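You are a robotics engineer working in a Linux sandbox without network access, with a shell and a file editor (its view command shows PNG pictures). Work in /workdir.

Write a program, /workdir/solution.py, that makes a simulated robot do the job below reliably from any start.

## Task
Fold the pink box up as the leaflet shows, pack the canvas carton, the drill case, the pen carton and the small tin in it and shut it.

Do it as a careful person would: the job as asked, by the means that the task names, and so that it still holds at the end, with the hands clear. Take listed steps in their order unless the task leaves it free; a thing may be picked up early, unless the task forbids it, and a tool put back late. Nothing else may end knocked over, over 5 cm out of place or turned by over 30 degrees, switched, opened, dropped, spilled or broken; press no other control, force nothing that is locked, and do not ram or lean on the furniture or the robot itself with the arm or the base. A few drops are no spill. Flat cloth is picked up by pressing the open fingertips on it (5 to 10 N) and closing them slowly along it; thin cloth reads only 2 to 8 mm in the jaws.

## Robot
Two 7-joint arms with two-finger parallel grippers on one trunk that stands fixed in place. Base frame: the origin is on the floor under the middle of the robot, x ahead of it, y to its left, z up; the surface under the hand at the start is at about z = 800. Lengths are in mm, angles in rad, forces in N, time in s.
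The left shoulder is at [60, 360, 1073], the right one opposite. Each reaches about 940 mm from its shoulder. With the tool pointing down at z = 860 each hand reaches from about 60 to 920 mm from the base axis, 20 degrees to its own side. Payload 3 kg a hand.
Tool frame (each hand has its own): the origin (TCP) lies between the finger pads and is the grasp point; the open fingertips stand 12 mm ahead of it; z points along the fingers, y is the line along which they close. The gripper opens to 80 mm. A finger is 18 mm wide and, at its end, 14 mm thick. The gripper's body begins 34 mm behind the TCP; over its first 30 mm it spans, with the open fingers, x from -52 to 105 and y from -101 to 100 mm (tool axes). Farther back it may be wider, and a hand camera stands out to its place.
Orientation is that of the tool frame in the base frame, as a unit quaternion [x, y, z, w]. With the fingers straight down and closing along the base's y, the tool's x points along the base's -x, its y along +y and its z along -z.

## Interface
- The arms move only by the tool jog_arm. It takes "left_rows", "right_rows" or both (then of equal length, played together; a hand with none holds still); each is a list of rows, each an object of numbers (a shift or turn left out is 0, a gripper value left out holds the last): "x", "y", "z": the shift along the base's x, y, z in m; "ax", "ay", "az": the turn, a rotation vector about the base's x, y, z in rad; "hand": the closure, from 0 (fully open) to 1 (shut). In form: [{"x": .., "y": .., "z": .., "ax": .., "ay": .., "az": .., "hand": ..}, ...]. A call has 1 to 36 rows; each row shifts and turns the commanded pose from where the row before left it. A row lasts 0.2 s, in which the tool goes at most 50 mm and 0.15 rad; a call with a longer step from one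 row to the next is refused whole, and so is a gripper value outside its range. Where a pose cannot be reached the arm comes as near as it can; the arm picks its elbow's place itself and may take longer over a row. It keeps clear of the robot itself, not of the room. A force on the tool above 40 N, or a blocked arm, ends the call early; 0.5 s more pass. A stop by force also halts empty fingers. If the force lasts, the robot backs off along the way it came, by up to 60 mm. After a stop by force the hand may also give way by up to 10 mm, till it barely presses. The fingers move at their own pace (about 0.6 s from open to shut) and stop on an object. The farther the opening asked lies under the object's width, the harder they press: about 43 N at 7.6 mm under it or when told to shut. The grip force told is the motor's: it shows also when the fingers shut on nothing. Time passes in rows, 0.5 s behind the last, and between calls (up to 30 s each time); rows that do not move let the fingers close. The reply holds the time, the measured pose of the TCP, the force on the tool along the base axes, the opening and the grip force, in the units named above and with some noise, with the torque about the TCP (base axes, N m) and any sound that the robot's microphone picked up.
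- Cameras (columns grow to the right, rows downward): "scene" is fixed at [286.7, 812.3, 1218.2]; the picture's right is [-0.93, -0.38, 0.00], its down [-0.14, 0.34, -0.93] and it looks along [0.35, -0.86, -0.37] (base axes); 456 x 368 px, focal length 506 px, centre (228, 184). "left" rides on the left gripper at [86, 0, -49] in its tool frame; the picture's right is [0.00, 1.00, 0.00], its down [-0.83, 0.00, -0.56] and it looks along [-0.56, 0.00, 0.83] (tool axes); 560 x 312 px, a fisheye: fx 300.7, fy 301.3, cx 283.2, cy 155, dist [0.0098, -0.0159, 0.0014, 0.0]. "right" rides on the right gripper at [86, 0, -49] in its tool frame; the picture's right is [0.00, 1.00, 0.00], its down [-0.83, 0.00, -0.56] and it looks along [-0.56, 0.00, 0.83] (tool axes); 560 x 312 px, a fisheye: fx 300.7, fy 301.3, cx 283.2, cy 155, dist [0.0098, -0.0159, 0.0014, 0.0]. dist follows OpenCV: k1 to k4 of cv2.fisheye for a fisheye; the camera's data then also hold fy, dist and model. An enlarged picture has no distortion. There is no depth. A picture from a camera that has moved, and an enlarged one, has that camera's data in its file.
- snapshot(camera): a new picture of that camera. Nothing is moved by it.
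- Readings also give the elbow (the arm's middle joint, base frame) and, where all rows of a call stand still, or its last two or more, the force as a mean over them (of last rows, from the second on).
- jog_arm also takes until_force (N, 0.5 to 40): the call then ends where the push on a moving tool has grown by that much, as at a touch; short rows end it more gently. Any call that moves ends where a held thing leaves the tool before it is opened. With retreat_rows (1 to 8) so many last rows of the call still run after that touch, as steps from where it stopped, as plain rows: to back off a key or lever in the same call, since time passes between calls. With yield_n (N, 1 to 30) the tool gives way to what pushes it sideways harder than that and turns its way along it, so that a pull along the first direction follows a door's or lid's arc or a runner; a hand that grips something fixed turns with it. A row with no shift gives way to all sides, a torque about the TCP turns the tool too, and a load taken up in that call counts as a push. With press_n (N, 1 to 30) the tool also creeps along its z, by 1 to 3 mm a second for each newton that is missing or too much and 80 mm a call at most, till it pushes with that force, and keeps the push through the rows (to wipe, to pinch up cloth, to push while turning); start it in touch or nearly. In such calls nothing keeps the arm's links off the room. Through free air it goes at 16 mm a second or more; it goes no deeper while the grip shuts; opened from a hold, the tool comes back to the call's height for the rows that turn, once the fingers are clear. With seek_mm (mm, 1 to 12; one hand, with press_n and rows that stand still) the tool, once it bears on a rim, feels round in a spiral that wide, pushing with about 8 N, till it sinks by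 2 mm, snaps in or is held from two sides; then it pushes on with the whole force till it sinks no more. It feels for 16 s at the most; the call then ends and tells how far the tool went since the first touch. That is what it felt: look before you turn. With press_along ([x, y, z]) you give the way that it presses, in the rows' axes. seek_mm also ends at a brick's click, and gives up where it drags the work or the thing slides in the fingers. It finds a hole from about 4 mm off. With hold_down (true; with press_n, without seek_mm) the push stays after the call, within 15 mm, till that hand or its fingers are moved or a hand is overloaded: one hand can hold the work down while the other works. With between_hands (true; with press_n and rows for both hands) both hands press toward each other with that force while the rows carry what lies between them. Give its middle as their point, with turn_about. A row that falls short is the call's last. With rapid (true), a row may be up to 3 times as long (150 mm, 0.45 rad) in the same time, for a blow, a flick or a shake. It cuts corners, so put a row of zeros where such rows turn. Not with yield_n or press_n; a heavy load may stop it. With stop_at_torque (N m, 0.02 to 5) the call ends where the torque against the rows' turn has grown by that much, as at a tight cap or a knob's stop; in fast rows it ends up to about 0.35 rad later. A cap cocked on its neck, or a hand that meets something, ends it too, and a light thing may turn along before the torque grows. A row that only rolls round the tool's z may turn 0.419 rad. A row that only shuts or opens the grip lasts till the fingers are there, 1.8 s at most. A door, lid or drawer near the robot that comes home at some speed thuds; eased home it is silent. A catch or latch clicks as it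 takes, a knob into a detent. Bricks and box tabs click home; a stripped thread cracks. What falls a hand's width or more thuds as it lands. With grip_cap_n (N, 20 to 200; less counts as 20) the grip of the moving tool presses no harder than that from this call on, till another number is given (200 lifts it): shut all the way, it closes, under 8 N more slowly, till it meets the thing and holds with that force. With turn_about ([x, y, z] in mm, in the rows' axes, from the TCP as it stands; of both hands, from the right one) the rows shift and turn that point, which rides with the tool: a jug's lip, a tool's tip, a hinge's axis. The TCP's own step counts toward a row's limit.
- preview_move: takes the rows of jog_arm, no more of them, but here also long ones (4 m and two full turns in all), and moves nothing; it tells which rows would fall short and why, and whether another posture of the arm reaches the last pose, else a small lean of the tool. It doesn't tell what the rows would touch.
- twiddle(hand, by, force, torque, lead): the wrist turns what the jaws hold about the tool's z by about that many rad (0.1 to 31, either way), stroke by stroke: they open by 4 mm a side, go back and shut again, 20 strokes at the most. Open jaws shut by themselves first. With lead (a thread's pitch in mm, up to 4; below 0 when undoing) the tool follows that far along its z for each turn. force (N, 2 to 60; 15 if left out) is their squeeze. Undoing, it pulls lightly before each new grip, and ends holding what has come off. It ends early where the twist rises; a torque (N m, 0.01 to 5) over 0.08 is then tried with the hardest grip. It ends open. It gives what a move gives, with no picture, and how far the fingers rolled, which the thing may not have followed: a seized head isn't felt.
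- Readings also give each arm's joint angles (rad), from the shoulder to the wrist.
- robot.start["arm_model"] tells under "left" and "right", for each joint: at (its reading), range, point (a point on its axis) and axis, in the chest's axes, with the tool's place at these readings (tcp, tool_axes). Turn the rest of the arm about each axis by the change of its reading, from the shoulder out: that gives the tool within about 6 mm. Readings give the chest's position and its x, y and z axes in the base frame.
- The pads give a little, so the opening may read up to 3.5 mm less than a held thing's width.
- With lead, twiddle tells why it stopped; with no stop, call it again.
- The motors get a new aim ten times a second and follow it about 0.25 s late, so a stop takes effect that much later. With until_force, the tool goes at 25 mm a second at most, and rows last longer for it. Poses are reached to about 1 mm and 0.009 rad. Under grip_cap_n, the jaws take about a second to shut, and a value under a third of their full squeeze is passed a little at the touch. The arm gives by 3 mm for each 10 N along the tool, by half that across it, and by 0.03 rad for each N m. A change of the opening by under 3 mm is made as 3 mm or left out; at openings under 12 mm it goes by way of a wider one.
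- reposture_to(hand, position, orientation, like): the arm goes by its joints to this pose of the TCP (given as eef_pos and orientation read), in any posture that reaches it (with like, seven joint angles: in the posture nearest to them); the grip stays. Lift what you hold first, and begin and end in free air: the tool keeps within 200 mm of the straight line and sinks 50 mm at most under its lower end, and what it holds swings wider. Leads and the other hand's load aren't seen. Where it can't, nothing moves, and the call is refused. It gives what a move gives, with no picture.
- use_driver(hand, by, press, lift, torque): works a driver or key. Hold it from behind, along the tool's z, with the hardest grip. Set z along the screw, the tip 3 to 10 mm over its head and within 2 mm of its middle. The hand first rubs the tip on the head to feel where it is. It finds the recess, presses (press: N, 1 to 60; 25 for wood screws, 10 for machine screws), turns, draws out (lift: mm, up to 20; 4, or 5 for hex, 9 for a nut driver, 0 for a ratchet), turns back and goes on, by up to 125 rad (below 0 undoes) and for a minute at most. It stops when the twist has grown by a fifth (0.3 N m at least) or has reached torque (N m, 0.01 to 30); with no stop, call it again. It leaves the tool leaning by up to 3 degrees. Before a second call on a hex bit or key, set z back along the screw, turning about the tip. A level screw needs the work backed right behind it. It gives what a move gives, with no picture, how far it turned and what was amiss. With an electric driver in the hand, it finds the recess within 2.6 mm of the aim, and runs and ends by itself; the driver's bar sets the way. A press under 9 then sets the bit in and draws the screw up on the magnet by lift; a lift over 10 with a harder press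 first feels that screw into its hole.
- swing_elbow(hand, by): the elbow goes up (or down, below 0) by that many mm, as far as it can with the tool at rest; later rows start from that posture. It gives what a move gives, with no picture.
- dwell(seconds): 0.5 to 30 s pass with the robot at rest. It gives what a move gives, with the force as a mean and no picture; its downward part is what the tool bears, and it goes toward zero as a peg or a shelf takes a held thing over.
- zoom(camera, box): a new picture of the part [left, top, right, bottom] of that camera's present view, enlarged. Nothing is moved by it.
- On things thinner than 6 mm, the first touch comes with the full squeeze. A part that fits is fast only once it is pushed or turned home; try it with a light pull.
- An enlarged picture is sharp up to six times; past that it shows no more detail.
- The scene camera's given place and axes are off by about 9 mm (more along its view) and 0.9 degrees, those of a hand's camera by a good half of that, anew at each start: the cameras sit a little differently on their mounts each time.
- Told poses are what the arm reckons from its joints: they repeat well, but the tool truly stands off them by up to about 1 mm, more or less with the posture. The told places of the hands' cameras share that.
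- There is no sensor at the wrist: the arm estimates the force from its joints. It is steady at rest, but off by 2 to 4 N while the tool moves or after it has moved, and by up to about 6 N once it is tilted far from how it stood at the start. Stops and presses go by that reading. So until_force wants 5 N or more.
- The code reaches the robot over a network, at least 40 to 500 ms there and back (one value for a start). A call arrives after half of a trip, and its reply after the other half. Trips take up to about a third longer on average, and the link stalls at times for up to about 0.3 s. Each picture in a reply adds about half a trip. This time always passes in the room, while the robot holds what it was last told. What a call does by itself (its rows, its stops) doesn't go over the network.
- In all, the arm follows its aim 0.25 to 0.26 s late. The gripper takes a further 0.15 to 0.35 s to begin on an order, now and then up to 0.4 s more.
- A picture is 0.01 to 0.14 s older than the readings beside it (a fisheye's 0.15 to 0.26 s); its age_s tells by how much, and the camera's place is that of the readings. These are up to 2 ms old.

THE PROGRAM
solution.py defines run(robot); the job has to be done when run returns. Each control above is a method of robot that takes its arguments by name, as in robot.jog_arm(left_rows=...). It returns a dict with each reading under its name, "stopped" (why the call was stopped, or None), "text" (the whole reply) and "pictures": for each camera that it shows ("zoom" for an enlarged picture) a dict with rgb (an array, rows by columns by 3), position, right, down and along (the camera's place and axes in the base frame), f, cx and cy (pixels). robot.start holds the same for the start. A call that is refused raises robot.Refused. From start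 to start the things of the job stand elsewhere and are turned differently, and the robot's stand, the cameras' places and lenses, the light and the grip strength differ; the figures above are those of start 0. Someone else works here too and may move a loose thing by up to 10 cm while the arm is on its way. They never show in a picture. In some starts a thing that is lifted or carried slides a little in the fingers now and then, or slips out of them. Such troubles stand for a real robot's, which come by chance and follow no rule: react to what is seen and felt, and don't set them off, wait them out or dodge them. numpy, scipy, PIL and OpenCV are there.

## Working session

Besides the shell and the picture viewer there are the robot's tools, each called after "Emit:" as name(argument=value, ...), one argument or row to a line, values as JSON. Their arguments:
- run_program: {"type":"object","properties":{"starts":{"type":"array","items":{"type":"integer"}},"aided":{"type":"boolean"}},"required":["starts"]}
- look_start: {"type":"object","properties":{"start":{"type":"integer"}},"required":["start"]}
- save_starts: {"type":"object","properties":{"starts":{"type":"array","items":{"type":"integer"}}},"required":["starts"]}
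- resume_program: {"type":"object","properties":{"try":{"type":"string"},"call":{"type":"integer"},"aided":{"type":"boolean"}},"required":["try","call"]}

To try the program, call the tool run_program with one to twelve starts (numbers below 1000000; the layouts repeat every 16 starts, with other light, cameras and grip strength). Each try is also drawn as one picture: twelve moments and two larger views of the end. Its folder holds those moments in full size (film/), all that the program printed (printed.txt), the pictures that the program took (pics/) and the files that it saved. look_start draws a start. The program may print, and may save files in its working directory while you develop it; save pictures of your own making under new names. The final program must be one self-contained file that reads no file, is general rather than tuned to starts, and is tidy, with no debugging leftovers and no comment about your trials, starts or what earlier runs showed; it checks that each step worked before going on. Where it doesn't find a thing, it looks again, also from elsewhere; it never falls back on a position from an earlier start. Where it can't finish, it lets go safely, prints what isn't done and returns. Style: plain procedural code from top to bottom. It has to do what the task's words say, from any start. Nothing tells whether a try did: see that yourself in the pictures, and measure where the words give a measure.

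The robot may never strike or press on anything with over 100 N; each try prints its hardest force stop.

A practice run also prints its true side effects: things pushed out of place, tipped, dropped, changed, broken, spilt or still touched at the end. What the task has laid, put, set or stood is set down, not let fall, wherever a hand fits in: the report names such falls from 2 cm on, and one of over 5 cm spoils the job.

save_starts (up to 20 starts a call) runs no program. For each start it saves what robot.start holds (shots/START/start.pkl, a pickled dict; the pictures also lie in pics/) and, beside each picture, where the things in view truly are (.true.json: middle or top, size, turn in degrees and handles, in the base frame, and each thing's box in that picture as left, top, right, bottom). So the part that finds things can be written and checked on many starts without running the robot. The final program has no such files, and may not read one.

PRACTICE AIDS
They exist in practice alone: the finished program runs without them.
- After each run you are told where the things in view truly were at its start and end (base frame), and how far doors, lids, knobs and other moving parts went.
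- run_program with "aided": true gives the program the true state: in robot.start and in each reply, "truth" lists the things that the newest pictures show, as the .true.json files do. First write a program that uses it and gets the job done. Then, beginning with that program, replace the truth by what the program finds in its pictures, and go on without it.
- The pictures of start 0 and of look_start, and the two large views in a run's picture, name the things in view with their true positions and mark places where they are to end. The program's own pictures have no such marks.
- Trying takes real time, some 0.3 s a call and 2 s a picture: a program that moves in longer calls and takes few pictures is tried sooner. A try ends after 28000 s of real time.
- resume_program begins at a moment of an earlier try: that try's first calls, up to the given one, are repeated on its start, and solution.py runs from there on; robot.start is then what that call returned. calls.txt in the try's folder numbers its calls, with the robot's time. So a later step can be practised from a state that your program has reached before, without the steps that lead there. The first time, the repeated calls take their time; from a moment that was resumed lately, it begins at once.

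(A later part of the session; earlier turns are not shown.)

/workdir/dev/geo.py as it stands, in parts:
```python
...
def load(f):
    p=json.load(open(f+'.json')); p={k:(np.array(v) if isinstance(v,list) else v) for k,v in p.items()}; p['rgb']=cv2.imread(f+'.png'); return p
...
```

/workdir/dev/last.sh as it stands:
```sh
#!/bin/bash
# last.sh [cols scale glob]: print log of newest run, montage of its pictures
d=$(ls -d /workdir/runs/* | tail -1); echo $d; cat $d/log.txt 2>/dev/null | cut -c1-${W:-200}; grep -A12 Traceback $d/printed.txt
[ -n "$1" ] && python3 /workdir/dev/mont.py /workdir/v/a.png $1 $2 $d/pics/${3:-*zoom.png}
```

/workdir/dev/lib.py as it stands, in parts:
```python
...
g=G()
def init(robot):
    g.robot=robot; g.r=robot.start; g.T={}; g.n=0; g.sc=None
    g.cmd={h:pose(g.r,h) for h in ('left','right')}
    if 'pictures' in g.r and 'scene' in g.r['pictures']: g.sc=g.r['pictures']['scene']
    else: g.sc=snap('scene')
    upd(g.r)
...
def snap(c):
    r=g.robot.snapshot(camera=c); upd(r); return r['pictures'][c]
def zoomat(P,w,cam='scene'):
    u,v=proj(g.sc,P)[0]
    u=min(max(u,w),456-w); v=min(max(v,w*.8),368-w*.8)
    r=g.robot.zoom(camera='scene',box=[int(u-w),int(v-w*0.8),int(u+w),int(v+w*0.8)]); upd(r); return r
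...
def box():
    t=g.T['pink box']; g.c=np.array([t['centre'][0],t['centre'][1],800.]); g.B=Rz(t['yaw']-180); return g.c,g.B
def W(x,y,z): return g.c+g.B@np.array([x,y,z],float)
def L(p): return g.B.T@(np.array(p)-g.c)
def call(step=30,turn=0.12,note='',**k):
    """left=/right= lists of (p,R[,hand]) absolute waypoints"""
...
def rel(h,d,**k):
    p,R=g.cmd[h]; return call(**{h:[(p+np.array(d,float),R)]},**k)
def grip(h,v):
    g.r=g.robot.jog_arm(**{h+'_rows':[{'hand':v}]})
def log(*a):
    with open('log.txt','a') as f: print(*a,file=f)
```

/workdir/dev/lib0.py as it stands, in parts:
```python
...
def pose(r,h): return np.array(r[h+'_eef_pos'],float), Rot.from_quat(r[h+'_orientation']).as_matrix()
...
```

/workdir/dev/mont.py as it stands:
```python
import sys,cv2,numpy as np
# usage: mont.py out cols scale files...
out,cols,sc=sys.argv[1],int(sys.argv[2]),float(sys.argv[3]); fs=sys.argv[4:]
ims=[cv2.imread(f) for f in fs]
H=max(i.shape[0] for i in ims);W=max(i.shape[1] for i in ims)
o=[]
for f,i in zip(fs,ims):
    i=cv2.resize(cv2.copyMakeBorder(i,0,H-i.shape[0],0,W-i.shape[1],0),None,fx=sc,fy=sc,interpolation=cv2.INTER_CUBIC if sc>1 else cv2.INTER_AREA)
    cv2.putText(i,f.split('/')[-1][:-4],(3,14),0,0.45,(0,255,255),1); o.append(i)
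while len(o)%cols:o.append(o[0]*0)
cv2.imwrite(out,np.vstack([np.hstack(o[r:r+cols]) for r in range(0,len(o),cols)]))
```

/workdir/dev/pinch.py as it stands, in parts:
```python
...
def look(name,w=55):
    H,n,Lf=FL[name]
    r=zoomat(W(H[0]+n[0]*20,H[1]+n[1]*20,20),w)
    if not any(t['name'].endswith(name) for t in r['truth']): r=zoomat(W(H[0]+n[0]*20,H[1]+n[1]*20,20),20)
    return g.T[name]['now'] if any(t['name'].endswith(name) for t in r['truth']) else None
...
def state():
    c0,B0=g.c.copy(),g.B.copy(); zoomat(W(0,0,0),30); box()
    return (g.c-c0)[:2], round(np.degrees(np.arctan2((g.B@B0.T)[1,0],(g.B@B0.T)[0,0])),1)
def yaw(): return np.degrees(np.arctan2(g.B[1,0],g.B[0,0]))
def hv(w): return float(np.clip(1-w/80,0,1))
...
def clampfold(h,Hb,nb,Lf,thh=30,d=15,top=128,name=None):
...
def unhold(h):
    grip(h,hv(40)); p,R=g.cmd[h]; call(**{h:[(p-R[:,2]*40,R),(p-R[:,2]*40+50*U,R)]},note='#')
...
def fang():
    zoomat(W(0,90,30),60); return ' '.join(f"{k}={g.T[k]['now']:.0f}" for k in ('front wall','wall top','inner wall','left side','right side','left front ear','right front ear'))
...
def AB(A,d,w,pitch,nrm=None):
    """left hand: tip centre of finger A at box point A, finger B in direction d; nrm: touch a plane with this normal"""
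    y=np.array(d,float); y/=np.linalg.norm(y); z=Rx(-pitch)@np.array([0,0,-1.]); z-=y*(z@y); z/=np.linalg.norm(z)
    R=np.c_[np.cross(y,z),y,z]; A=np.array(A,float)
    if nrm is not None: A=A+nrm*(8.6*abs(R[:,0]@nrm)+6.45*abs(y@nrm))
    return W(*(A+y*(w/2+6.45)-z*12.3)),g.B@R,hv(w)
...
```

```bash
cd /workdir; cat runs/023_start13/log.txt | cut -c1-220; cat runs/023_start13/calls.txt | tail -60 | cut -c1-160; ls runs/023_start13 runs/023_start13/pics | head -60
```

```text
 r [ -75.7 -114.5  141.8] err [-0.1  0.6 -0.1] 0.2 F [-0.6  0.4  3.8] w 49.9
 r [-110.1  -44.6   37.5] err [-0.4  0.2  0.7] 0.2 F [-0.6  1.5  2.2] w 49.9
 l [93.5 10.1 48.7] err [-0.1  0.4  1.2] 0.1 F [-2.   4.3  2.5] w 2.3
# l [ 94.8   9.9 137.3] err [ 0.   0.3 -0.1] 0.2 F [-0.1  0.1  0.3] w 40.2
 r [-91.9 -45.   41.9] err [ 0.  -0.4  0.4] 0.3 F [-1.9  1.1  1.8] w 2.8
 r [-91.4 -45.4  41.8] err [0.4 0.1 7.3] 0.3 F [-3.5  0.4 18.4] w 2.8
front wall=-0 wall top=-0 inner wall=-0 left side=67 right side=90 left front ear=90 right front ear=91
 l [ 99.2 189.4 -47.6] err [-0.7  0.2 -0.4] 0.3 F [-3.8  2.2  1.2] w 80.0
front wall=0 wall top=-0 inner wall=-0 left side=67 right side=90 left front ear=90 right front ear=91
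 l [ 99.4 116.9  61.6] err [0.4 0.4 0.7] 0.4 F [-2.1  2.8  1.4] w 80.0
front wall=65 wall top=7 inner wall=6 left side=67 right side=90 left front ear=90 right front ear=91
 l [98.9 87.5 70.3] err [-0.9  0.2 -0. ] 0.2 F [-0.3  2.5  1.7] w 80.0
front wall=84 wall top=5 inner wall=5 left side=67 right side=90 left front ear=90 right front ear=91
 l [76.7 78.4 72.7] err [-0.3  2.5  0.8] 0.4 F [-3.1  7.2  2.9] w 77.0
front wall=90 wall top=7 inner wall=6 left side=87 right side=91 left front ear=91 right front ear=91
 l [75.5 56.2 69.5] err [-1.7  1.4 -0. ] 0.4 F [-6.1  5.2  3.1] w 77.3
45 front wall=91 wall top=27 inner wall=13 left side=92 right side=91 left front ear=91 right front ear=92
 l [73.8 34.7 65.7] err [0.6 0.9 2.4] 0.4 F [-2.3  5.8  5.7] w 71.5
70 front wall=90 wall top=53 inner wall=12 left side=92 right side=91 left front ear=91 right front ear=92
 l [73.6 36.9 60.9] err [0.6 1.3 2.4] 0.3 F [-0.7  4.8  5.8] w 67.1
82 front wall=90 wall top=64 inner wall=11 left side=90 right side=91 left front ear=91 right front ear=91
 l [72.7 36.1 56. ] err [1.6 1.1 2.2] 0.6 F [0.8 4.9 5.1] w 64.2
92 front wall=90 wall top=74 inner wall=11 left side=90 right side=91 left front ear=90 right front ear=91
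 l [70.6 36.2 52.7] err [1.  0.6 2.6] 0.4 F [0.3 4.7 5. ] w 59.3
110 front wall=90 wall top=91 inner wall=10 left side=91 right side=91 left front ear=90 right front ear=91
 l [68.5 38.2 51.1] err [1.5 0.6 4. ] 0.5 F [1.1 3.2 6.9] w 56.6
130 front wall=90 wall top=99 inner wall=15 left side=91 right side=91 left front ear=90 right front ear=90
 l [66.4 41.7 50.8] err [2.1 0.4 5.8] 0.6 F [2.8 4.1 9.5] w 56.2
150 front wall=90 wall top=99 inner wall=29 left side=91 right side=91 left front ear=90 right front ear=90
 l [ 49.  104.9  45.4] err [2.1 0.1 3.3] 0.4 F [2.7 3.5 4.4] w 80.0
front wall=90 wall top=98 inner wall=41 left side=91 right side=90 left front ear=90 right front ear=90
 l [49.4 63.6 34.1] err [-0.7  0.4  1.8] 0.4 F [-4.6  4.2  2.8] w 48.6
front wall=90 wall top=96 inner wall=34 left side=90 right side=90 left front ear=90 right front ear=90
 l [49.7 73.3 33.5] err [-0.4  0.7  1.2] 0.1 F [ 0.4  0.8 -0.2] w 29.4 stopped in row 1 (left hand): the held thing left the tool; the commanded pose is now the measured one
front wall=90 wall top=98 inner wall=51 left side=90 right side=90 left front ear=90 right front ear=90
 l [48.5 79.5 33.6] err [ 0.5 -0.5  1.3] 1.1 F [0.2 2.9 3.5] w 20.0
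front wall=90 wall top=90 inner wall=71 left side=89 right side=90 left front ear=90 right front ear=90
 l [48.9 81.4 34. ] err [ 1.8 -0.   1.7] 1.4 F [4.  1.8 4.1] w 18.5
front wall=89 wall top=86 inner wall=77 left side=89 right side=90 left front ear=90 right front ear=90
front wall=89 wall top=86 inner wall=78 left side=89 right side=90 left front ear=90 right front ear=90 18.2 []
front wall=88 wall top=81 inner wall=64 left side=88 right side=90 left front ear=89 right front ear=90
 l [ 48.8  83.5 131.6] err [-0.3 -0.2 -0.7] 0.4 F [ 1.3  0.8 -1.5] w 49.9
# r [-91.6 -44.5 130.6] err [ 0.   0.  -0.2] 0.2 F [0.4 2.2 0.3] w 39.8
front wall=52 wall top=56 inner wall=43 left side=67 right side=67 left front ear=85 right front ear=90
78 117.5 s zoom
79 120.0 s jog_arm
80 121.5 s jog_arm
81 122.8 s jog_arm
82 124.4 s jog_arm
83 126.6 s jog_arm
84 129.9 s jog_arm
85 130.2 s zoom
86 132.7 s jog_arm
87 132.9 s snapshot
88 133.4 s zoom
89 138.7 s jog_arm
90 141.0 s jog_arm
91 142.6 s jog_arm
92 144.0 s jog_arm
93 145.4 s jog_arm
94 146.9 s jog_arm
95 148.9 s jog_arm
96 149.9 s jog_arm
97 150.1 s zoom
98 155.2 s jog_arm
99 155.6 s zoom
100 158.7 s jog_arm
101 158.9 s zoom
102 160.5 s jog_arm
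103 160.7 s zoom
104 162.2 s jog_arm
105 162.5 s zoom
106 164.0 s jog_arm
107 164.3 s zoom
108 166.3 s jog_arm
109 166.6 s zoom
110 168.3 s jog_arm
111 168.7 s zoom
112 170.3 s jog_arm
113 170.6 s zoom
114 172.0 s jog_arm
115 172.3 s zoom
116 174.0 s jog_arm
117 174.3 s zoom
118 175.6 s jog_arm
119 175.9 s zoom
120 180.0 s jog_arm
121 180.4 s zoom
122 182.2 s jog_arm
123 182.4 s zoom
124 184.2 s jog_arm
125 184.5 s zoom
126 186.2 s jog_arm
127 186.5 s zoom
128 188.2 s jog_arm
129 188.4 s zoom
130 189.5 s jog_arm
131 189.7 s zoom
132 191.8 s jog_arm
133 192.1 s zoom
134 193.8 s jog_arm
135 195.2 s jog_arm
136 196.8 s jog_arm
137 197.1 s zoom
runs/023_start13:
calls.txt
film
film.png
log.txt
pics
printed.txt
solution.py

runs/023_start13/pics:
111_scene.json
111_scene.png
112_zoom.json
112_zoom.png
123_zoom.json
123_zoom.png
125_zoom.json
125_zoom.png
128_zoom.json
128_zoom.png
130_zoom.json
130_zoom.png
132_zoom.json
132_zoom.png
134_zoom.json
134_zoom.png
136_zoom.json
136_zoom.png
139_zoom.json
139_zoom.png
141_zoom.json
141_zoom.png
143_zoom.json
143_zoom.png
145_zoom.json
145_zoom.png
147_zoom.json
147_zoom.png
150_zoom.json
150_zoom.png
152_zoom.json
152_zoom.png
154_zoom.json
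154_zoom.png
156_zoom.json
156_zoom.png
158_zoom.json
158_zoom.png
160_zoom.json
160_zoom.png
163_zoom.json
163_zoom.png
167_zoom.json
167_zoom.png
```

View /workdir/start0/pics/000_scene.png

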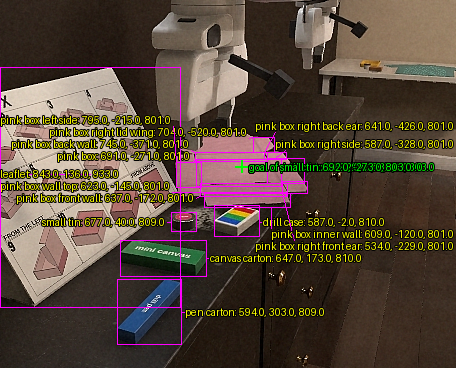

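```bash
cd /workdir; python3 dev/mont.py v/a.png 3 1 runs/023_start13/pics/{150,152,154,156,160,163}_zoom.png; python3 -c "
from PIL import Image; print(Image.open('v/a.png').size)"; cat dev/geo.py | head -60
```

```text
(1368, 736)
import json,glob,numpy as np,cv2,sys,collections
sys.path.insert(0,'dev')
from lib0 import *
A=collections.defaultdict(list)
for i in range(16):
    T={}
    for c in ['scene','right','left']:
        for t in json.load(open(f'shots/{i}/pics/000_{c}.true.json'))['things']: T[t['name']]=t
    c=np.array(T['pink box']['centre']); R=Rz(T['pink box']['yaw']-180)
    for n,t in T.items():
        if 'pivot' in t:
            A[n].append(np.r_[R.T@(t['pivot']-c),R.T@(t['centre']-c),R.T@(np.array(t.get('handles',[c])[0])-c),R.T@t['axis']])
np.set_printoptions(precision=1,suppress=True,linewidth=200)
for n,a in A.items(): print(n,len(a),np.mean(a,0))
def load(f):
    p=json.load(open(f+'.json')); p={k:(np.array(v) if isinstance(v,list) else v) for k,v in p.items()}; p['rgb']=cv2.imread(f+'.png'); return p
c=np.array([748,-290,803.]);R=Rz(-16)
ims=[]
for f in ['007','011']:
    p=load(f'runs/003_start9/pics/{f}_right')
    s=3
    Y,X=np.meshgrid(np.arange(-380*s,230*s)/s,np.arange(-165*s,165*s)/s)
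    P=np.c_[X.ravel(),Y.ravel(),0*X.ravel()]@R.T+c
    uv=proj(p,P).astype(np.float32).reshape(*X.shape,2)
    im=cv2.remap(p['rgb'],uv[...,0],uv[...,1],cv2.INTER_CUBIC)
    for y in range(-350,230,50): cv2.line(im,((y+380)*s,0),((y+380)*s,20),(0,255,255)); cv2.putText(im,str(y),((y+380)*s,30),0,.5,(0,255,255))
    for x in range(-150,160,50): cv2.line(im,(0,(x+165)*s),(20,(x+165)*s),(0,255,255)); cv2.putText(im,str(x),(20,(x+165)*s),0,.5,(0,255,255))
    ims.append(im)
cv2.imwrite('v/a.png',ims[1])
```

View /workdir/v/a.png

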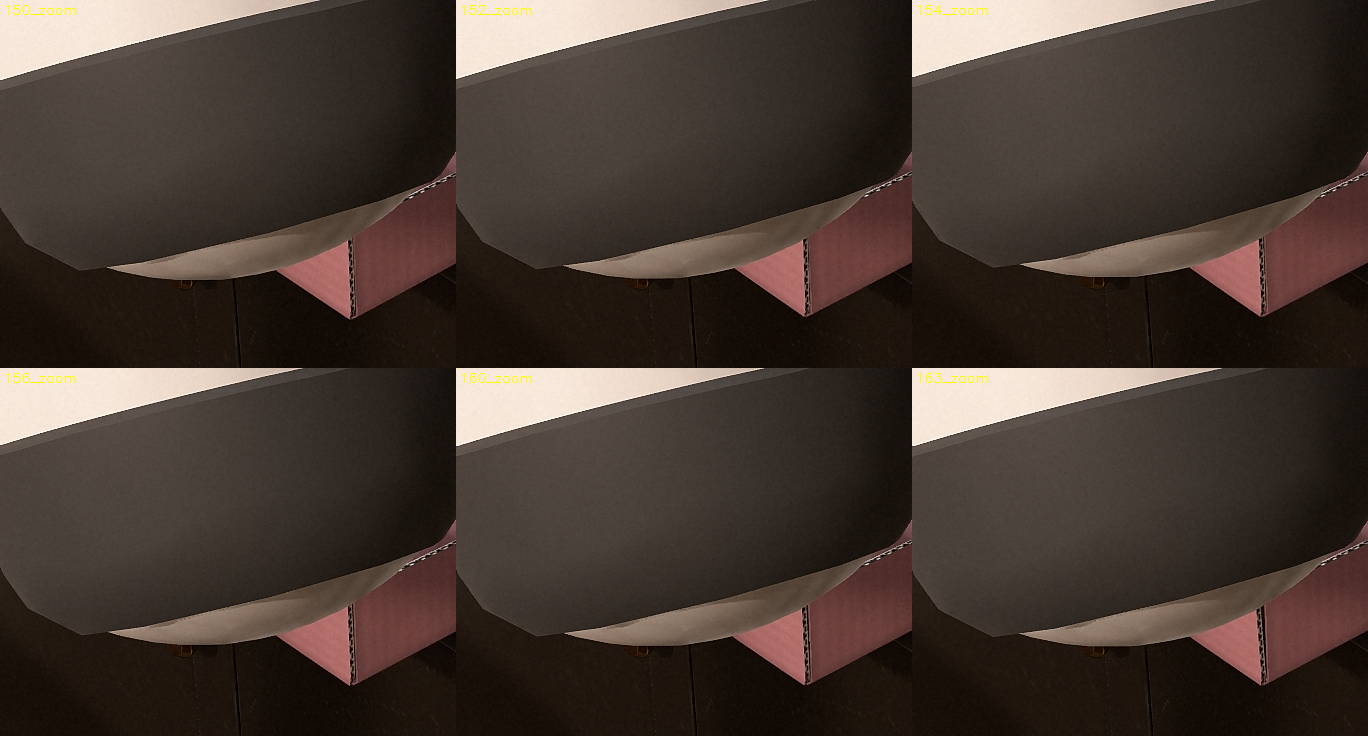

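```bash
cd /workdir
cat > solution.py <<'E'
import sys; sys.path.insert(0,'/workdir/dev')
from pinch import *
def snd(): return [l for l in g.r['text'].split('\n') if 'sound' in l or 'click' in l]
def run(robot):
    init(robot); zoomat(np.array([530,-270,800.]),60); box(); log(fang())
    D=lambda t:(0,np.cos(np.radians(t)),np.sin(np.radians(t)))
    th=9
    call(left=[AB((49,54-6.45,18),D(th),45,0)]); log(fang())
    call(left=[AB((49,62-6.45,14),D(th),24,0)]); log(fang()); snap('left')
    call(left=[AB((49,78.4-6.45,15),D(th),3.5,0)]); log(fang(),snd()); grip('left',1); log(fang(),g.r['left_gripper_width'],snd()); snap('left')
    for t in (4,0,-5,0):
        call(left=[AB((49,78.4-6.45,15),D(t),9.6-40*np.sin(np.radians(max(t,0))),0)[:2]]); log(t,fang(),snd())
    snap('left')
    grip('left',hv(50)); log(fang()); snap('left')
E
```

```text
(no output)
```

Emit:
resume_program(
  try="023_start13",
  call=121,
  aided=true,
)

```text
start 13: the program ran to its end; ended at 199 s after 25 calls; force stops 0; side effects: kit box right side is still touched; picture: runs/024_start13/film.png
truly, at the start (base frame, mm): pink box middle [660.0, -290.0, 801.0], turned -174.0 degrees; canvas carton middle [636.0, 262.0, 810.0], turned 89.0 degrees; pink box inside top [660.0, -291.0, 803.0], turned -174.0 degrees; drill case middle [639.0, -19.0, 810.0], turned -80.0 degrees; pen carton middle [564.0, 200.0, 809.0], turned 103.0 degrees; small tin middle [653.0, 150.0, 809.0], turned 172.0 degrees; pink box right side middle [542.0, -302.0, 801.0], turned to 0.0 degrees (shut 90.0, open 0.0); pink box front wall middle [648.0, -177.0, 801.0], turned to -0.0 degrees (shut 90.0, open 0.0); pink box back wall middle [672.0, -402.0, 801.0], turned to -0.0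 degrees (shut 90.0, open 0.0); pink box right front ear middle [531.0, -190.0, 801.0], turned to -0.0 degrees (shut 90.0, open 0.0); pink box right back ear middle [554.0, -414.0, 801.0], turned to 0.0 degrees (shut 90.0, open 0.0); pink box wall top middle [645.0, -147.0, 801.0], turned to -0.0 degrees (shut 90.0, open 0.0); pink box left side middle [777.0, -277.0, 801.0], turned to 0.0 degrees (shut 90.0, open 0.0); pink box inner wall middle [642.0, -118.0, 801.0], turned to -0.0 degrees (shut 90.0, open 0.0); pink box left front ear middle [765.0, -165.0, 801.0], turned to -0.0 degrees (shut 90.0, open 0.0); pink box left back ear middle [789.0, -389.0, 801.0], turned to 0.0 degrees (shut 90.0, open 0.0)
truly, at the end (base frame, mm): pink box middle [534.0, -265.0, 801.0], turned -89.0 degrees; pink box inside top [535.0, -265.0, 803.0], turned -89.0 degrees; pink box left front ear middle [449.0, -204.0, 829.0], turned to 89.6 degrees (shut 90.0, open 0.0); pink box front wall middle [447.0, -267.0, 828.0], turned to 89.6 degrees (shut 90.0, open 0.0); pink box inner wall middle [454.0, -267.0, 830.0], turned to 102.7 degrees (shut 90.0, open 0.0); pink box right side middle [536.0, -356.0, 828.0], turned to 89.6 degrees (shut 90.0, open 0.0); pink box right back ear middle [618.0, -325.0, 828.0], turned to 91.3 degrees (shut 90.0, open 0.0); pink box wall top middle [450.0, -267.0, 855.0], turned to 76.3 degrees (shut 90.0, open 0.0); pink box left side middle [532.0, -172.0, 828.0], turned to 88.5 degrees (shut 90.0, open 0.0); pink box right front ear middle [452.0, -329.0, 828.0], turned to 89.6 degrees (shut 90.0, open 0.0); pink box back wall middle [647.0, -262.0, 802.0], turned to 0.0 degrees (shut 90.0, open 0.0); pink box left back ear middle [615.0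, -200.0, 829.0], turned to 90.9 degrees (shut 90.0, open 0.0); pink box right lid wing middle [761.0, -367.0, 802.0], turned to 1.1 degrees (shut 90.0, open 0.0); pink box lid middle [755.0, -259.0, 802.0], turned to -0.0 degrees (shut 90.0, open 0.0); top sideboard drawer middle [671.0, -400.0, 630.0], slid to 0.0 (shut 0.0, open 308.0); pink box lid flap middle [858.0, -257.0, 802.0], turned to 0.1 degrees (shut 90.0, open 0.0)
truly, parts that move: pink box right side turns from 90 (shut) to 0 (open) degrees: 0 at the start, 0 to 91.2 on the way, 89.6 at the end; pink box front wall turns from 90 (shut) to 0 (open) degrees: -0 at the start, -0.4 to 90.6 on the way, 89.6 at the end; pink box back wall turns from 90 (shut) to 0 (open) degrees: -0 at the start, -0.6 to -0 on the way, 0 at the end; pink box right front ear turns from 90 (shut) to 0 (open) degrees: -0 at the start, -0 to 92.3 on the way, 89.6 at the end; pink box right back ear turns from 90 (shut) to 0 (open) degrees: 0 at the start, 0 to 91.4 on the way, 91.3 at the end; pink box wall top turns from 90 (shut) to 0 (open) degrees: -0 at the start, -0 to 99.1 on the way, 76.3 at the end; pink box left side turns from 90 (shut) to 0 (open) degrees: 0 at the start, 0 to 91.9 on the way, 88.5 at the end; pink box inner wall turns from 90 (shut) to 0 (open) degrees: -0 at the start, -0 to 110 on the way, 102.7 at the end
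```

```bash
cd /workdir; dev/last.sh 2 1.3 '*left.png'
```

```text
/workdir/runs/024_start13
front wall=90 wall top=98 inner wall=41 left side=91 right side=90 left front ear=90 right front ear=90
 l [48.5 75.1 33.4] err [-0.8 -0.5 -1.3] 0.4 F [3.3 1.5 2.1] w 45.4
front wall=90 wall top=98 inner wall=49 left side=90 right side=90 left front ear=90 right front ear=90
 l [49.  74.5 28. ] err [-2.7 -0.1 -1. ] 0.3 F [-0.7  1.9  3.3] w 24.1
front wall=90 wall top=83 inner wall=81 left side=89 right side=90 left front ear=91 right front ear=91
 l [48.6 79.8 28.3] err [-1.6 -0.4 -0.1] 0.3 F [-1.4  3.7  6.4] w 11.2
front wall=90 wall top=71 inner wall=109 left side=88 right side=90 left front ear=91 right front ear=90 []
front wall=90 wall top=71 inner wall=109 left side=88 right side=90 left front ear=91 right front ear=90 11.0 []
 l [48.2 81.2 28.1] err [-0.2 -0.8  0.1] 0.3 F [3.5 0.4 5.7] w 9.6
4 front wall=90 wall top=71 inner wall=109 left side=88 right side=90 left front ear=91 right front ear=90 []
 l [48.1 83.2 27.9] err [ 0.1 -0.9  0.6] 0.5 F [ 5.2 -1.8  5.5] w 9.2
0 front wall=90 wall top=70 inner wall=110 left side=88 right side=90 left front ear=91 right front ear=90 []
 l [48.2 84.1 27.1] err [ 0.2 -0.8  0.8] 1.3 F [ 7.2 -3.1  5.3] w 9.6
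-5 front wall=90 wall top=70 inner wall=110 left side=88 right side=90 left front ear=91 right front ear=90 []
 l [48.8 83.2 27.4] err [-0.  -0.2  0.1] 0.3 F [3.9 0.6 5. ] w 9.4
0 front wall=90 wall top=75 inner wall=106 left side=88 right side=90 left front ear=91 right front ear=90 []
front wall=90 wall top=76 inner wall=103 left side=88 right side=90 left front ear=91 right front ear=90
```

```bash
cd /workdir
tail -3 runs/024_start13/calls.txt
python3 - <<'E'
import json
for i in range(16):
    T={}
    for c in ['scene','right','left']:
        for t in json.load(open(f'shots/{i}/pics/000_{c}.true.json'))['things']: T[t['name']]=t
    print(i,T['pink box']['centre'],T['small tin']['centre'][2], T['pink box'].get('size'))
E
cat > solution.py <<'E'
import sys; sys.path.insert(0,'/workdir/dev')
from pinch import *
def snd(): return [l for l in g.r['text'].split('\n') if 'sound' in l or 'click' in l]
def run(robot):
    init(robot); zoomat(np.array([530,-270,800.]),60); box(); log(fang())
    grip('left',hv(16))
    for z in (11,8,5,2,-1):
        call(left=[AB((49,75.2-6.45,z),(0,1,0),16,0)],step=5); log(z,fang(),snd(),g.T['pink box']['tilt'],g.r['right_wrist_force'])
    grip('left',hv(40)); rel('left',(0,0,70)); log(fang()); snap('left')
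E
```

```text
144 198.4 s jog_arm
145 198.7 s zoom
146 199.1 s snapshot
0 [691.0, -271.0, 801.0] 809.0 [183.0, 173.0, 3.0]
1 [608.0, -318.0, 801.0] 809.0 [183.0, 173.0, 3.0]
2 [642.0, -243.0, 801.0] 809.0 [183.0, 173.0, 3.0]
3 [617.0, -297.0, 801.0] 809.0 [183.0, 173.0, 3.0]
4 [702.0, -402.0, 801.0] 809.0 [183.0, 173.0, 3.0]
5 [632.0, -310.0, 801.0] 809.0 [183.0, 173.0, 3.0]
6 [691.0, -343.0, 801.0] 809.0 [183.0, 173.0, 3.0]
7 [677.0, -290.0, 801.0] 809.0 [183.0, 173.0, 3.0]
8 [688.0, -333.0, 801.0] 809.0 [183.0, 173.0, 3.0]
9 [748.0, -290.0, 801.0] 809.0 [183.0, 173.0, 3.0]
10 [669.0, -291.0, 801.0] 809.0 [183.0, 173.0, 3.0]
11 [735.0, -335.0, 801.0] 809.0 [183.0, 173.0, 3.0]
12 [722.0, -386.0, 801.0] 809.0 [183.0, 173.0, 3.0]
13 [660.0, -290.0, 801.0] 809.0 [183.0, 173.0, 3.0]
14 [692.0, -353.0, 801.0] 809.0 [183.0, 173.0, 3.0]
15 [713.0, -335.0, 801.0] 809.0 [183.0, 173.0, 3.0]
```

Emit:
resume_program(
  try="024_start13",
  call=146,
  aided=true,
)

```text
start 13: the program crashed; ended at 201 s after 3 calls; force stops 0; side effects: kit box right side is still touched; picture: runs/025_start13/film.png
truly, at the start (base frame, mm): pink box middle [660.0, -290.0, 801.0], turned -174.0 degrees; canvas carton middle [636.0, 262.0, 810.0], turned 89.0 degrees; pink box inside top [660.0, -291.0, 803.0], turned -174.0 degrees; drill case middle [639.0, -19.0, 810.0], turned -80.0 degrees; pen carton middle [564.0, 200.0, 809.0], turned 103.0 degrees; small tin middle [653.0, 150.0, 809.0], turned 172.0 degrees; pink box right side middle [542.0, -302.0, 801.0], turned to 0.0 degrees (shut 90.0, open 0.0); pink box front wall middle [648.0, -177.0, 801.0], turned to -0.0 degrees (shut 90.0, open 0.0); pink box back wall middle [672.0, -402.0, 801.0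], turned to -0.0 degrees (shut 90.0, open 0.0); pink box right front ear middle [531.0, -190.0, 801.0], turned to -0.0 degrees (shut 90.0, open 0.0); pink box right back ear middle [554.0, -414.0, 801.0], turned to 0.0 degrees (shut 90.0, open 0.0); pink box wall top middle [645.0, -147.0, 801.0], turned to -0.0 degrees (shut 90.0, open 0.0); pink box left side middle [777.0, -277.0, 801.0], turned to 0.0 degrees (shut 90.0, open 0.0); pink box inner wall middle [642.0, -118.0, 801.0], turned to -0.0 degrees (shut 90.0, open 0.0); pink box left front ear middle [765.0, -165.0, 801.0], turned to -0.0 degrees (shut 90.0, open 0.0); pink box left back ear middle [789.0, -389.0, 801.0], turned to 0.0 degrees (shut 90.0, open 0.0)
truly, at the end (base frame, mm): pink box middle [534.0, -265.0, 802.0], turned -89.0 degrees; pink box inside top [536.0, -265.0, 803.0], turned -89.0 degrees; pink box left front ear middle [449.0, -204.0, 829.0], turned to 89.7 degrees (shut 90.0, open 0.0); pink box front wall middle [447.0, -267.0, 828.0], turned to 89.6 degrees (shut 90.0, open 0.0); pink box inner wall middle [454.0, -266.0, 830.0], turned to 102.5 degrees (shut 90.0, open 0.0); pink box right side middle [536.0, -356.0, 828.0], turned to 89.6 degrees (shut 90.0, open 0.0); pink box right back ear middle [618.0, -325.0, 828.0], turned to 91.3 degrees (shut 90.0, open 0.0); pink box wall top middle [450.0, -267.0, 855.0], turned to 76.5 degrees (shut 90.0, open 0.0); pink box left side middle [532.0, -172.0, 828.0], turned to 88.5 degrees (shut 90.0, open 0.0); pink box right front ear middle [452.0, -329.0, 828.0], turned to 89.6 degrees (shut 90.0, open 0.0); pink box back wall middle [647.0, -262.0, 801.0], turned to 0.0 degrees (shut 90.0, open 0.0); pink box left back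 ear middle [615.0, -200.0, 829.0], turned to 90.9 degrees (shut 90.0, open 0.0); pink box right lid wing middle [761.0, -367.0, 802.0], turned to 1.1 degrees (shut 90.0, open 0.0); pink box lid middle [755.0, -260.0, 802.0], turned to -0.0 degrees (shut 90.0, open 0.0); top sideboard drawer middle [671.0, -400.0, 630.0], slid to 0.0 (shut 0.0, open 308.0); pink box lid flap middle [858.0, -257.0, 802.0], turned to 0.1 degrees (shut 90.0, open 0.0)
truly, parts that move: pink box right side turns from 90 (shut) to 0 (open) degrees: 0 at the start, 0 to 90.4 on the way, 89.6 at the end; pink box front wall turns from 90 (shut) to 0 (open) degrees: -0 at the start, -0 to 90.5 on the way, 89.6 at the end; pink box back wall turns from 90 (shut) to 0 (open) degrees: -0 at the start, -0.6 to -0 on the way, 0 at the end; pink box right front ear turns from 90 (shut) to 0 (open) degrees: -0 at the start, -0 to 90.7 on the way, 89.6 at the end; pink box right back ear turns from 90 (shut) to 0 (open) degrees: 0 at the start, 0 to 91.3 on the way, 91.3 at the end; pink box wall top turns from 90 (shut) to 0 (open) degrees: -0 at the start, -0 to 97.9 on the way, 76.5 at the end; pink box left side turns from 90 (shut) to 0 (open) degrees: 0 at the start, 0 to 90.9 on the way, 88.5 at the end; pink box inner wall turns from 90 (shut) to 0 (open) degrees: -0 at the start, -0 to 110 on the way, 102.5 at the end
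Traceback (most recent call last):
  File "solution.py", line 5, in run
    init(robot); zoomat(np.array([530,-270,800.]),60); box(); log(fang())
                                                                  ~~~~^^
  File "/workdir/dev/pinch.py", line 86, in fang
    zoomat(W(0,90,30),60); return ' '.join(f"{k}={g.T[k]['now']:.0f}" for k in ('front wall','wall top','inner wall','left side','right side','left front ear','right front ear'))
                                  ~~~~~~~~^^^^^^^^^^^^^^^^^^^^^^^^^^^^^^^^^^^^^^^^^^^^^^^^^^^^^^^^^^^^^^^^^^^^^^^^^^^^^^^^^^^^^^^^^^^^^^^^^^^^^^^^^^^^^^^^^^^^^^^^^^^^^^^^^^^^^^^^
  File "/workdir/dev/pinch.py", line 86, in <genexpr>
    zoomat(W(0,90,30),60); return ' '.join(f"{k}={g.T[k]['now']:.0f}" for k in ('front wall','wall top','inner wall','left side','right side','left front ear','right front ear'))
                                                  ~~~^^^
KeyError: 'left front ear'
```

```bash
cd /workdir; dev/last.sh 2 1.3 '*left.png'
```

```text
/workdir/runs/025_start13
Traceback (most recent call last):
  File "solution.py", line 5, in run
    init(robot); zoomat(np.array([530,-270,800.]),60); box(); log(fang())
                                                                  ~~~~^^
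  File "/workdir/dev/pinch.py", line 86, in fang
    zoomat(W(0,90,30),60); return ' '.join(f"{k}={g.T[k]['now']:.0f}" for k in ('front wall','wall top','inner wall','left side','right side','left front ear','right front ear'))
                                  ~~~~~~~~^^^^^^^^^^^^^^^^^^^^^^^^^^^^^^^^^^^^^^^^^^^^^^^^^^^^^^^^^^^^^^^^^^^^^^^^^^^^^^^^^^^^^^^^^^^^^^^^^^^^^^^^^^^^^^^^^^^^^^^^^^^^^^^^^^^^^^^^
  File "/workdir/dev/pinch.py", line 86, in <genexpr>
    zoomat(W(0,90,30),60); return ' '.join(f"{k}={g.T[k]['now']:.0f}" for k in ('front wall','wall top','inner wall','left side','right side','left front ear','right front ear'))
```

```bash
cd /workdir; python3 - <<'E'
s=open('dev/pinch.py').read()
s=s.replace("""f"{k}={g.T[k]['now']:.0f}" for k in ('front wall','wall top','inner wall','left side','right side','left front ear','right front ear'))""","""f"{k}={g.T[k]['now']:.0f}" for k in ('front wall','wall top','inner wall','left side','right side','left front ear','right front ear') if k in g.T)""")
s+='''
def snd(): return [l for l in g.r['text'].split('\\n') if 'sound' in l or 'click' in l]
def slide(h,c,yw,n=12):
    """move the held tray to centre c, yaw yw"""
    p,R=pose(g.r,h); pb=L(p); Rb=g.B.T@R; y0=yaw(); c0=g.c.copy(); c1=np.array([c[0],c[1],800.])
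    way=[]
    for t in np.linspace(0,1,n+1):
        B=Rz(y0+(yw-y0)*t); way.append((c0+(c1-c0)*t+B@pb,B@Rb))
    call(**{h:way},step=25,turn=.1); g.c=c1; g.B=Rz(yw); log('@ slid',*state(),g.T['pink box']['centre'],yaw())
'''
open('dev/pinch.py','w').write(s)
E
cat > solution.py <<'E'
import sys; sys.path.insert(0,'/workdir/dev')
from pinch import *
def run(robot):
    init(robot); zoomat(np.array([530,-270,800.]),60); box(); log(fang())
    grip('left',hv(16))
    for z in (11,8,5,2,-1):
        call(left=[AB((49,75.2-6.45,z),(0,1,0),16,0)],step=5); log(z,fang(),snd(),g.T['pink box']['tilt'],g.r['right_wrist_force'])
    grip('left',hv(40)); rel('left',(0,0,70)); log(fang()); snap('left')
    call(left=[(np.array([480,150,1000.]),DOWN)],step=40,turn=.15)
    slide('right',(723,-270),-90); unhold('right'); snap('scene')
E
```

```text
(no output)
```

Emit:
resume_program(
  try="024_start13",
  call=146,
  aided=true,
)

```text
start 13: the program ran to its end; ended at 231 s after 25 calls; force stops 0; side effects: none; picture: runs/026_start13/film.png
truly, at the start (base frame, mm): pink box middle [660.0, -290.0, 801.0], turned -174.0 degrees; canvas carton middle [636.0, 262.0, 810.0], turned 89.0 degrees; pink box inside top [660.0, -291.0, 803.0], turned -174.0 degrees; drill case middle [639.0, -19.0, 810.0], turned -80.0 degrees; pen carton middle [564.0, 200.0, 809.0], turned 103.0 degrees; small tin middle [653.0, 150.0, 809.0], turned 172.0 degrees; pink box right side middle [542.0, -302.0, 801.0], turned to 0.0 degrees (shut 90.0, open 0.0); pink box front wall middle [648.0, -177.0, 801.0], turned to -0.0 degrees (shut 90.0, open 0.0); pink box back wall middle [672.0, -402.0, 801.0], turned to -0.0 degrees (shut 90.0, open 0.0); pink box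 right front ear middle [531.0, -190.0, 801.0], turned to -0.0 degrees (shut 90.0, open 0.0); pink box right back ear middle [554.0, -414.0, 801.0], turned to 0.0 degrees (shut 90.0, open 0.0); pink box wall top middle [645.0, -147.0, 801.0], turned to -0.0 degrees (shut 90.0, open 0.0); pink box left side middle [777.0, -277.0, 801.0], turned to 0.0 degrees (shut 90.0, open 0.0); pink box inner wall middle [642.0, -118.0, 801.0], turned to -0.0 degrees (shut 90.0, open 0.0); pink box left front ear middle [765.0, -165.0, 801.0], turned to -0.0 degrees (shut 90.0, open 0.0); pink box left back ear middle [789.0, -389.0, 801.0], turned to 0.0 degrees (shut 90.0, open 0.0)
truly, at the end (base frame, mm): pink box middle [722.0, -269.0, 802.0], turned 90.0 degrees; canvas carton middle [636.0, 262.0, 810.0], turned 89.0 degrees; pink box inside top [720.0, -269.0, 803.0], turned 90.0 degrees; drill case middle [639.0, -19.0, 810.0], turned -80.0 degrees; pen carton middle [564.0, 200.0, 809.0], turned 103.0 degrees; small tin middle [653.0, 150.0, 809.0], turned 172.0 degrees; pink box right side middle [722.0, -178.0, 828.0], turned to 90.2 degrees (shut 90.0, open 0.0); pink box right back ear middle [639.0, -207.0, 828.0], turned to 91.3 degrees (shut 90.0, open 0.0); pink box right front ear middle [805.0, -207.0, 828.0], turned to 89.6 degrees (shut 90.0, open 0.0); pink box back wall middle [609.0, -269.0, 802.0], turned to 0.0 degrees (shut 90.0, open 0.0); pink box wall top middle [806.0, -269.0, 855.0], turned to 89.6 degrees (shut 90.0, open 0.0); pink box inner wall middle [802.0, -269.0, 828.0], turned to 89.6 degrees (shut 90.0, open 0.0); pink box left back ear middle [639.0, -332.0, 828.0], turned to 90.9 degrees (shut 90.0, open 0.0); pink box front wall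 middle [809.0, -269.0, 828.0], turned to 89.5 degrees (shut 90.0, open 0.0); pink box left side middle [722.0, -361.0, 828.0], turned to 89.2 degrees (shut 90.0, open 0.0); pink box right lid wing middle [497.0, -162.0, 802.0], turned to 1.1 degrees (shut 90.0, open 0.0)
truly, parts that move: pink box right side turns from 90 (shut) to 0 (open) degrees: 0 at the start, 0 to 90.2 on the way, 90.2 at the end; pink box front wall turns from 90 (shut) to 0 (open) degrees: -0 at the start, -0 to 90.5 on the way, 89.5 at the end; pink box back wall turns from 90 (shut) to 0 (open) degrees: -0 at the start, -1.2 to -0 on the way, 0 at the end; pink box right front ear turns from 90 (shut) to 0 (open) degrees: -0 at the start, -0 to 90.1 on the way, 89.6 at the end; pink box right back ear turns from 90 (shut) to 0 (open) degrees: 0 at the start, 0 to 91.3 on the way, 91.3 at the end; pink box wall top turns from 90 (shut) to 0 (open) degrees: -0 at the start, -0 to 89.6 on the way, 89.6 at the end; pink box left side turns from 90 (shut) to 0 (open) degrees: 0 at the start, 0 to 89.2 on the way, 89.2 at the end; pink box inner wall turns from 90 (shut) to 0 (open) degrees: -0 at the start, -0 to 102.8 on the way, 89.6 at the end
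```

```bash
cd /workdir; dev/last.sh 2 1.3 '*[te].png'
```

```text
/workdir/runs/026_start13
front wall=90 wall top=76 inner wall=102 left side=88 right side=90 right front ear=90
 l [47.7 84.5 22.5] err [-1.3 -1.3 -0.8] 0.4 F [-1.  -0.9  6.7] w 16.3 heard: click, click
11 front wall=90 wall top=80 inner wall=99 left side=89 right side=90 right front ear=90 ['heard: click, click'] 0 [-3.7, 0.6, 17.0]
 l [47.9 84.  22.7] err [-0.8 -1.1  2.4] 0.3 F [-0.5  1.  11.2] w 16.3
8 front wall=90 wall top=80 inner wall=99 left side=89 right side=90 right front ear=90 [] 0 [-2.3, 1.1, 16.6]
 l [47.8 83.7 22.2] err [-0.5 -1.2  4.9] 0.2 F [-0.3  2.1 16.5] w 16.3
5 front wall=90 wall top=82 inner wall=98 left side=89 right side=90 right front ear=90 [] 0 [-3.3, 0.5, 15.6]
 l [47.7 83.9 21.1] err [-0.7 -1.3  6.8] 0.2 F [-0.7  3.1 19.3] w 16.3
2 front wall=90 wall top=87 inner wall=93 left side=89 right side=90 right front ear=90 [] 1 [-3.6, 0.1, 16.7]
 l [47.8 83.8 20.2] err [-0.6 -1.2  8.9] 0.3 F [-2.2  4.2 23.3] w 16.3
-1 front wall=90 wall top=89 inner wall=90 left side=89 right side=90 right front ear=90 [] 1 [-4.4, 0.1, 16.9]
 l [49.  84.3 79. ] err [-1.1 -0.  -2.3] 0.4 F [0.4 0.2 0.3] w 40.3
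front wall=90 wall top=90 inner wall=90 left side=89 right side=90 right front ear=90
 l [416.1  48.6 197.5] err [-1.9  0.2 -2.5] 0.3 F [ 0.8 -0.3  0.1] w 40.3
 r [  84.5 -144.5   39.9] err [-0.5  0.4  0. ] 0.3 F [-4.5  0.9 15.7] w 2.8
@ slid [-1.  1.] 0.0 [722.0, -269.0, 801.0] -89.99999999999999
# r [-89.2 -44.5 124.3] err [-0.3 -1.2 -5.6] 0.5 F [-1.   2.4  3.9] w 39.8
```

```bash
cd /workdir
tail -2 runs/026_start13/calls.txt
cat >> dev/pinch.py <<'E'
def grab(h,s,Y=0,flip=0,z=42):
    R=g.B@Rz(90+flip)@DOWN; p=W(s*91.5,Y,z)
    call(**{h:[(p+70*U,R,hv(36)),(p,R)]},step=35,turn=.15,note='#'); grip(h,1)
def overfold(h,Hb,nb,name,a0=-56,press=8):
    H=W(Hb[0],Hb[1],0); n=g.B@np.array([nb[0],nb[1],0.])
    def P(x,z,phi=None,w=None,dz=0):
        if phi is None: phi=np.degrees(np.arctan2(z-3,x-a0)); w=np.hypot(z-3,x-a0)-12.9
        t=np.radians(phi); m=n*np.cos(t)+U*np.sin(t); zz=n*np.sin(t)-U*np.cos(t)
        y=m if np.cross(n,-U)@np.array([-1,-.5,0])>0 else -m
        return H+n*x+U*(z+dz)-m*w/2-zz*12.3,np.c_[np.cross(y,zz),y,zz],hv(w)
    call(**{h:[P(35,18,dz=70),P(35,18,dz=3)]},step=35,turn=.15,note='#'); call(**{h:[P(35,18,dz=-press)]},step=5); log('@ set',look(name))
    call(**{h:[P(x,z,dz=-press) for x,z in ((28,18),(20,21),(12,23.5),(4,25),(-3,25),(-9,24),(-15,21.6))]},step=2.5,turn=.04); log('@ 130',look(name),*state())
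    w=np.hypot(18.6,a0+15)-12.9
    call(**{h:[P(-19,18,14,w,-press)[:2],P(-22,13,5,w,-press)[:2],P(-24.5,6,0,w,-press-4)[:2]]},step=4,turn=.06); log('@ flat',look(name),*state())
    call(**{h:[P(-23,14,0,w)[:2],P(-14,30,0,w)[:2],P(0,42,0,w)[:2],P(8,60,0,w)[:2]]},step=8,note='#'); rel(h,(0,0,50),note='#'); log('@ rest',look(name),*state())
E
cat > solution.py <<'E'
import sys; sys.path.insert(0,'/workdir/dev')
from pinch import *
def run(robot):
    init(robot); zoomat(np.array([720,-270,800.]),60); box(); xe=523
    clampfold('right',(86.7,-260),(1,0),44,d=13,top=124,name='left lid wing')
    clampfold('right',(-86.7,-260),(-1,0),44,d=13,top=124,name='right lid wing')
    grab('right',-1); slide('right',(xe+102,-270),-25); unhold('right')
    clampfold('right',(0,-303),(0,-1),44,d=13,top=124,name='lid flap')
    grab('right',-1); slide('right',(xe+112,-270),0); unhold('right'); snap('scene')
    overfold('right',(86.7,-237),(1,0),'left lid wing')
    overfold('right',(-86.7,-237),(-1,0),'right lid wing')
    overfold('right',(0,-303),(0,-1),'lid flap'); snap('scene')
E
```

```text
170 230.0 s jog_arm
171 230.4 s snapshot
```

Emit:
resume_program(
  try="026_start13",
  call=171,
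  aided=true,
)

```text
start 13: the program ran to its end; ended at 364 s after 90 calls; force stops 0; side effects: none; picture: runs/027_start13/film.png
truly, at the start (base frame, mm): pink box middle [660.0, -290.0, 801.0], turned -174.0 degrees; canvas carton middle [636.0, 262.0, 810.0], turned 89.0 degrees; pink box inside top [660.0, -291.0, 803.0], turned -174.0 degrees; drill case middle [639.0, -19.0, 810.0], turned -80.0 degrees; pen carton middle [564.0, 200.0, 809.0], turned 103.0 degrees; small tin middle [653.0, 150.0, 809.0], turned 172.0 degrees; pink box right side middle [542.0, -302.0, 801.0], turned to 0.0 degrees (shut 90.0, open 0.0); pink box front wall middle [648.0, -177.0, 801.0], turned to -0.0 degrees (shut 90.0, open 0.0); pink box back wall middle [672.0, -402.0, 801.0], turned to -0.0 degrees (shut 90.0, open 0.0); pink box right front ear middle [531.0, -190.0, 801.0], turned to -0.0 degrees (shut 90.0, open 0.0); pink box right back ear middle [554.0, -414.0, 801.0], turned to 0.0 degrees (shut 90.0, open 0.0); pink box wall top middle [645.0, -147.0, 801.0], turned to -0.0 degrees (shut 90.0, open 0.0); pink box left side middle [777.0, -277.0, 801.0], turned to 0.0 degrees (shut 90.0, open 0.0); pink box inner wall middle [642.0, -118.0, 801.0], turned to -0.0 degrees (shut 90.0, open 0.0); pink box left front ear middle [765.0, -165.0, 801.0], turned to -0.0 degrees (shut 90.0, open 0.0); pink box left back ear middle [789.0, -389.0, 801.0], turned to 0.0 degrees (shut 90.0, open 0.0)
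truly, at the end (base frame, mm): pink box middle [639.0, -248.0, 802.0], turned 179.0 degrees; canvas carton middle [636.0, 262.0, 810.0], turned 89.0 degrees; pink box inside top [638.0, -250.0, 803.0], turned 179.0 degrees; drill case middle [639.0, -19.0, 810.0], turned -80.0 degrees; pen carton middle [564.0, 200.0, 809.0], turned 103.0 degrees; small tin middle [653.0, 150.0, 809.0], turned 172.0 degrees; pink box lid flap middle [632.0, -549.0, 824.0], turned to 94.2 degrees (shut 90.0, open 0.0); pink box lid middle [634.0, -469.0, 801.0], turned to 0.0 degrees (shut 90.0, open 0.0); pink box left lid wing middle [719.0, -474.0, 822.0], turned to 94.1 degrees (shut 90.0, open 0.0); pink box right lid wing middle [526.0, -471.0, 802.0], turned to 1.3 degrees (shut 90.0, open 0.0); pink box back wall middle [636.0, -361.0, 801.0], turned to -0.0 degrees (shut 90.0, open 0.0); pink box left back ear middle [699.0, -332.0, 828.0], turned to 90.6 degrees (shut 90.0, open 0.0); pink box right back ear middle [574.0, -330.0, 828.0], turned to 90.9 degrees (shut 90.0, open 0.0); top sideboard drawer middle [671.0, -400.0, 630.0], slid to 0.0 (shut 0.0, open 308.0); pink box right side middle [547.0, -246.0, 828.0], turned to 89.5 degrees (shut 90.0, open 0.0); pink box left side middle [730.0, -250.0, 828.0], turned to 89.2 degrees (shut 90.0, open 0.0)
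truly, parts that move: pink box right side turns from 90 (shut) to 0 (open) degrees: 0 at the start, 0 to 90.2 on the way, 89.5 at the end; pink box front wall turns from 90 (shut) to 0 (open) degrees: -0 at the start, -0 to 90.5 on the way, 89.5 at the end; pink box back wall turns from 90 (shut) to 0 (open) degrees: -0 at the start, -1.2 to 1.3 on the way, -0 at the end; pink box right front ear turns from 90 (shut) to 0 (open) degrees: -0 at the start, -0 to 90.1 on the way, 89.6 at the end; pink box right back ear turns from 90 (shut) to 0 (open) degrees: 0 at the start, 0 to 91.3 on the way, 90.9 at the end; pink box wall top turns from 90 (shut) to 0 (open) degrees: -0 at the start, -0 to 89.6 on the way, 89.6 at the end; pink box left side turns from 90 (shut) to 0 (open) degrees: 0 at the start, 0 to 89.2 on the way, 89.2 at the end; pink box inner wall turns from 90 (shut) to 0 (open) degrees: -0 at the start, -0 to 102.8 on the way, 89.7 at the end
```

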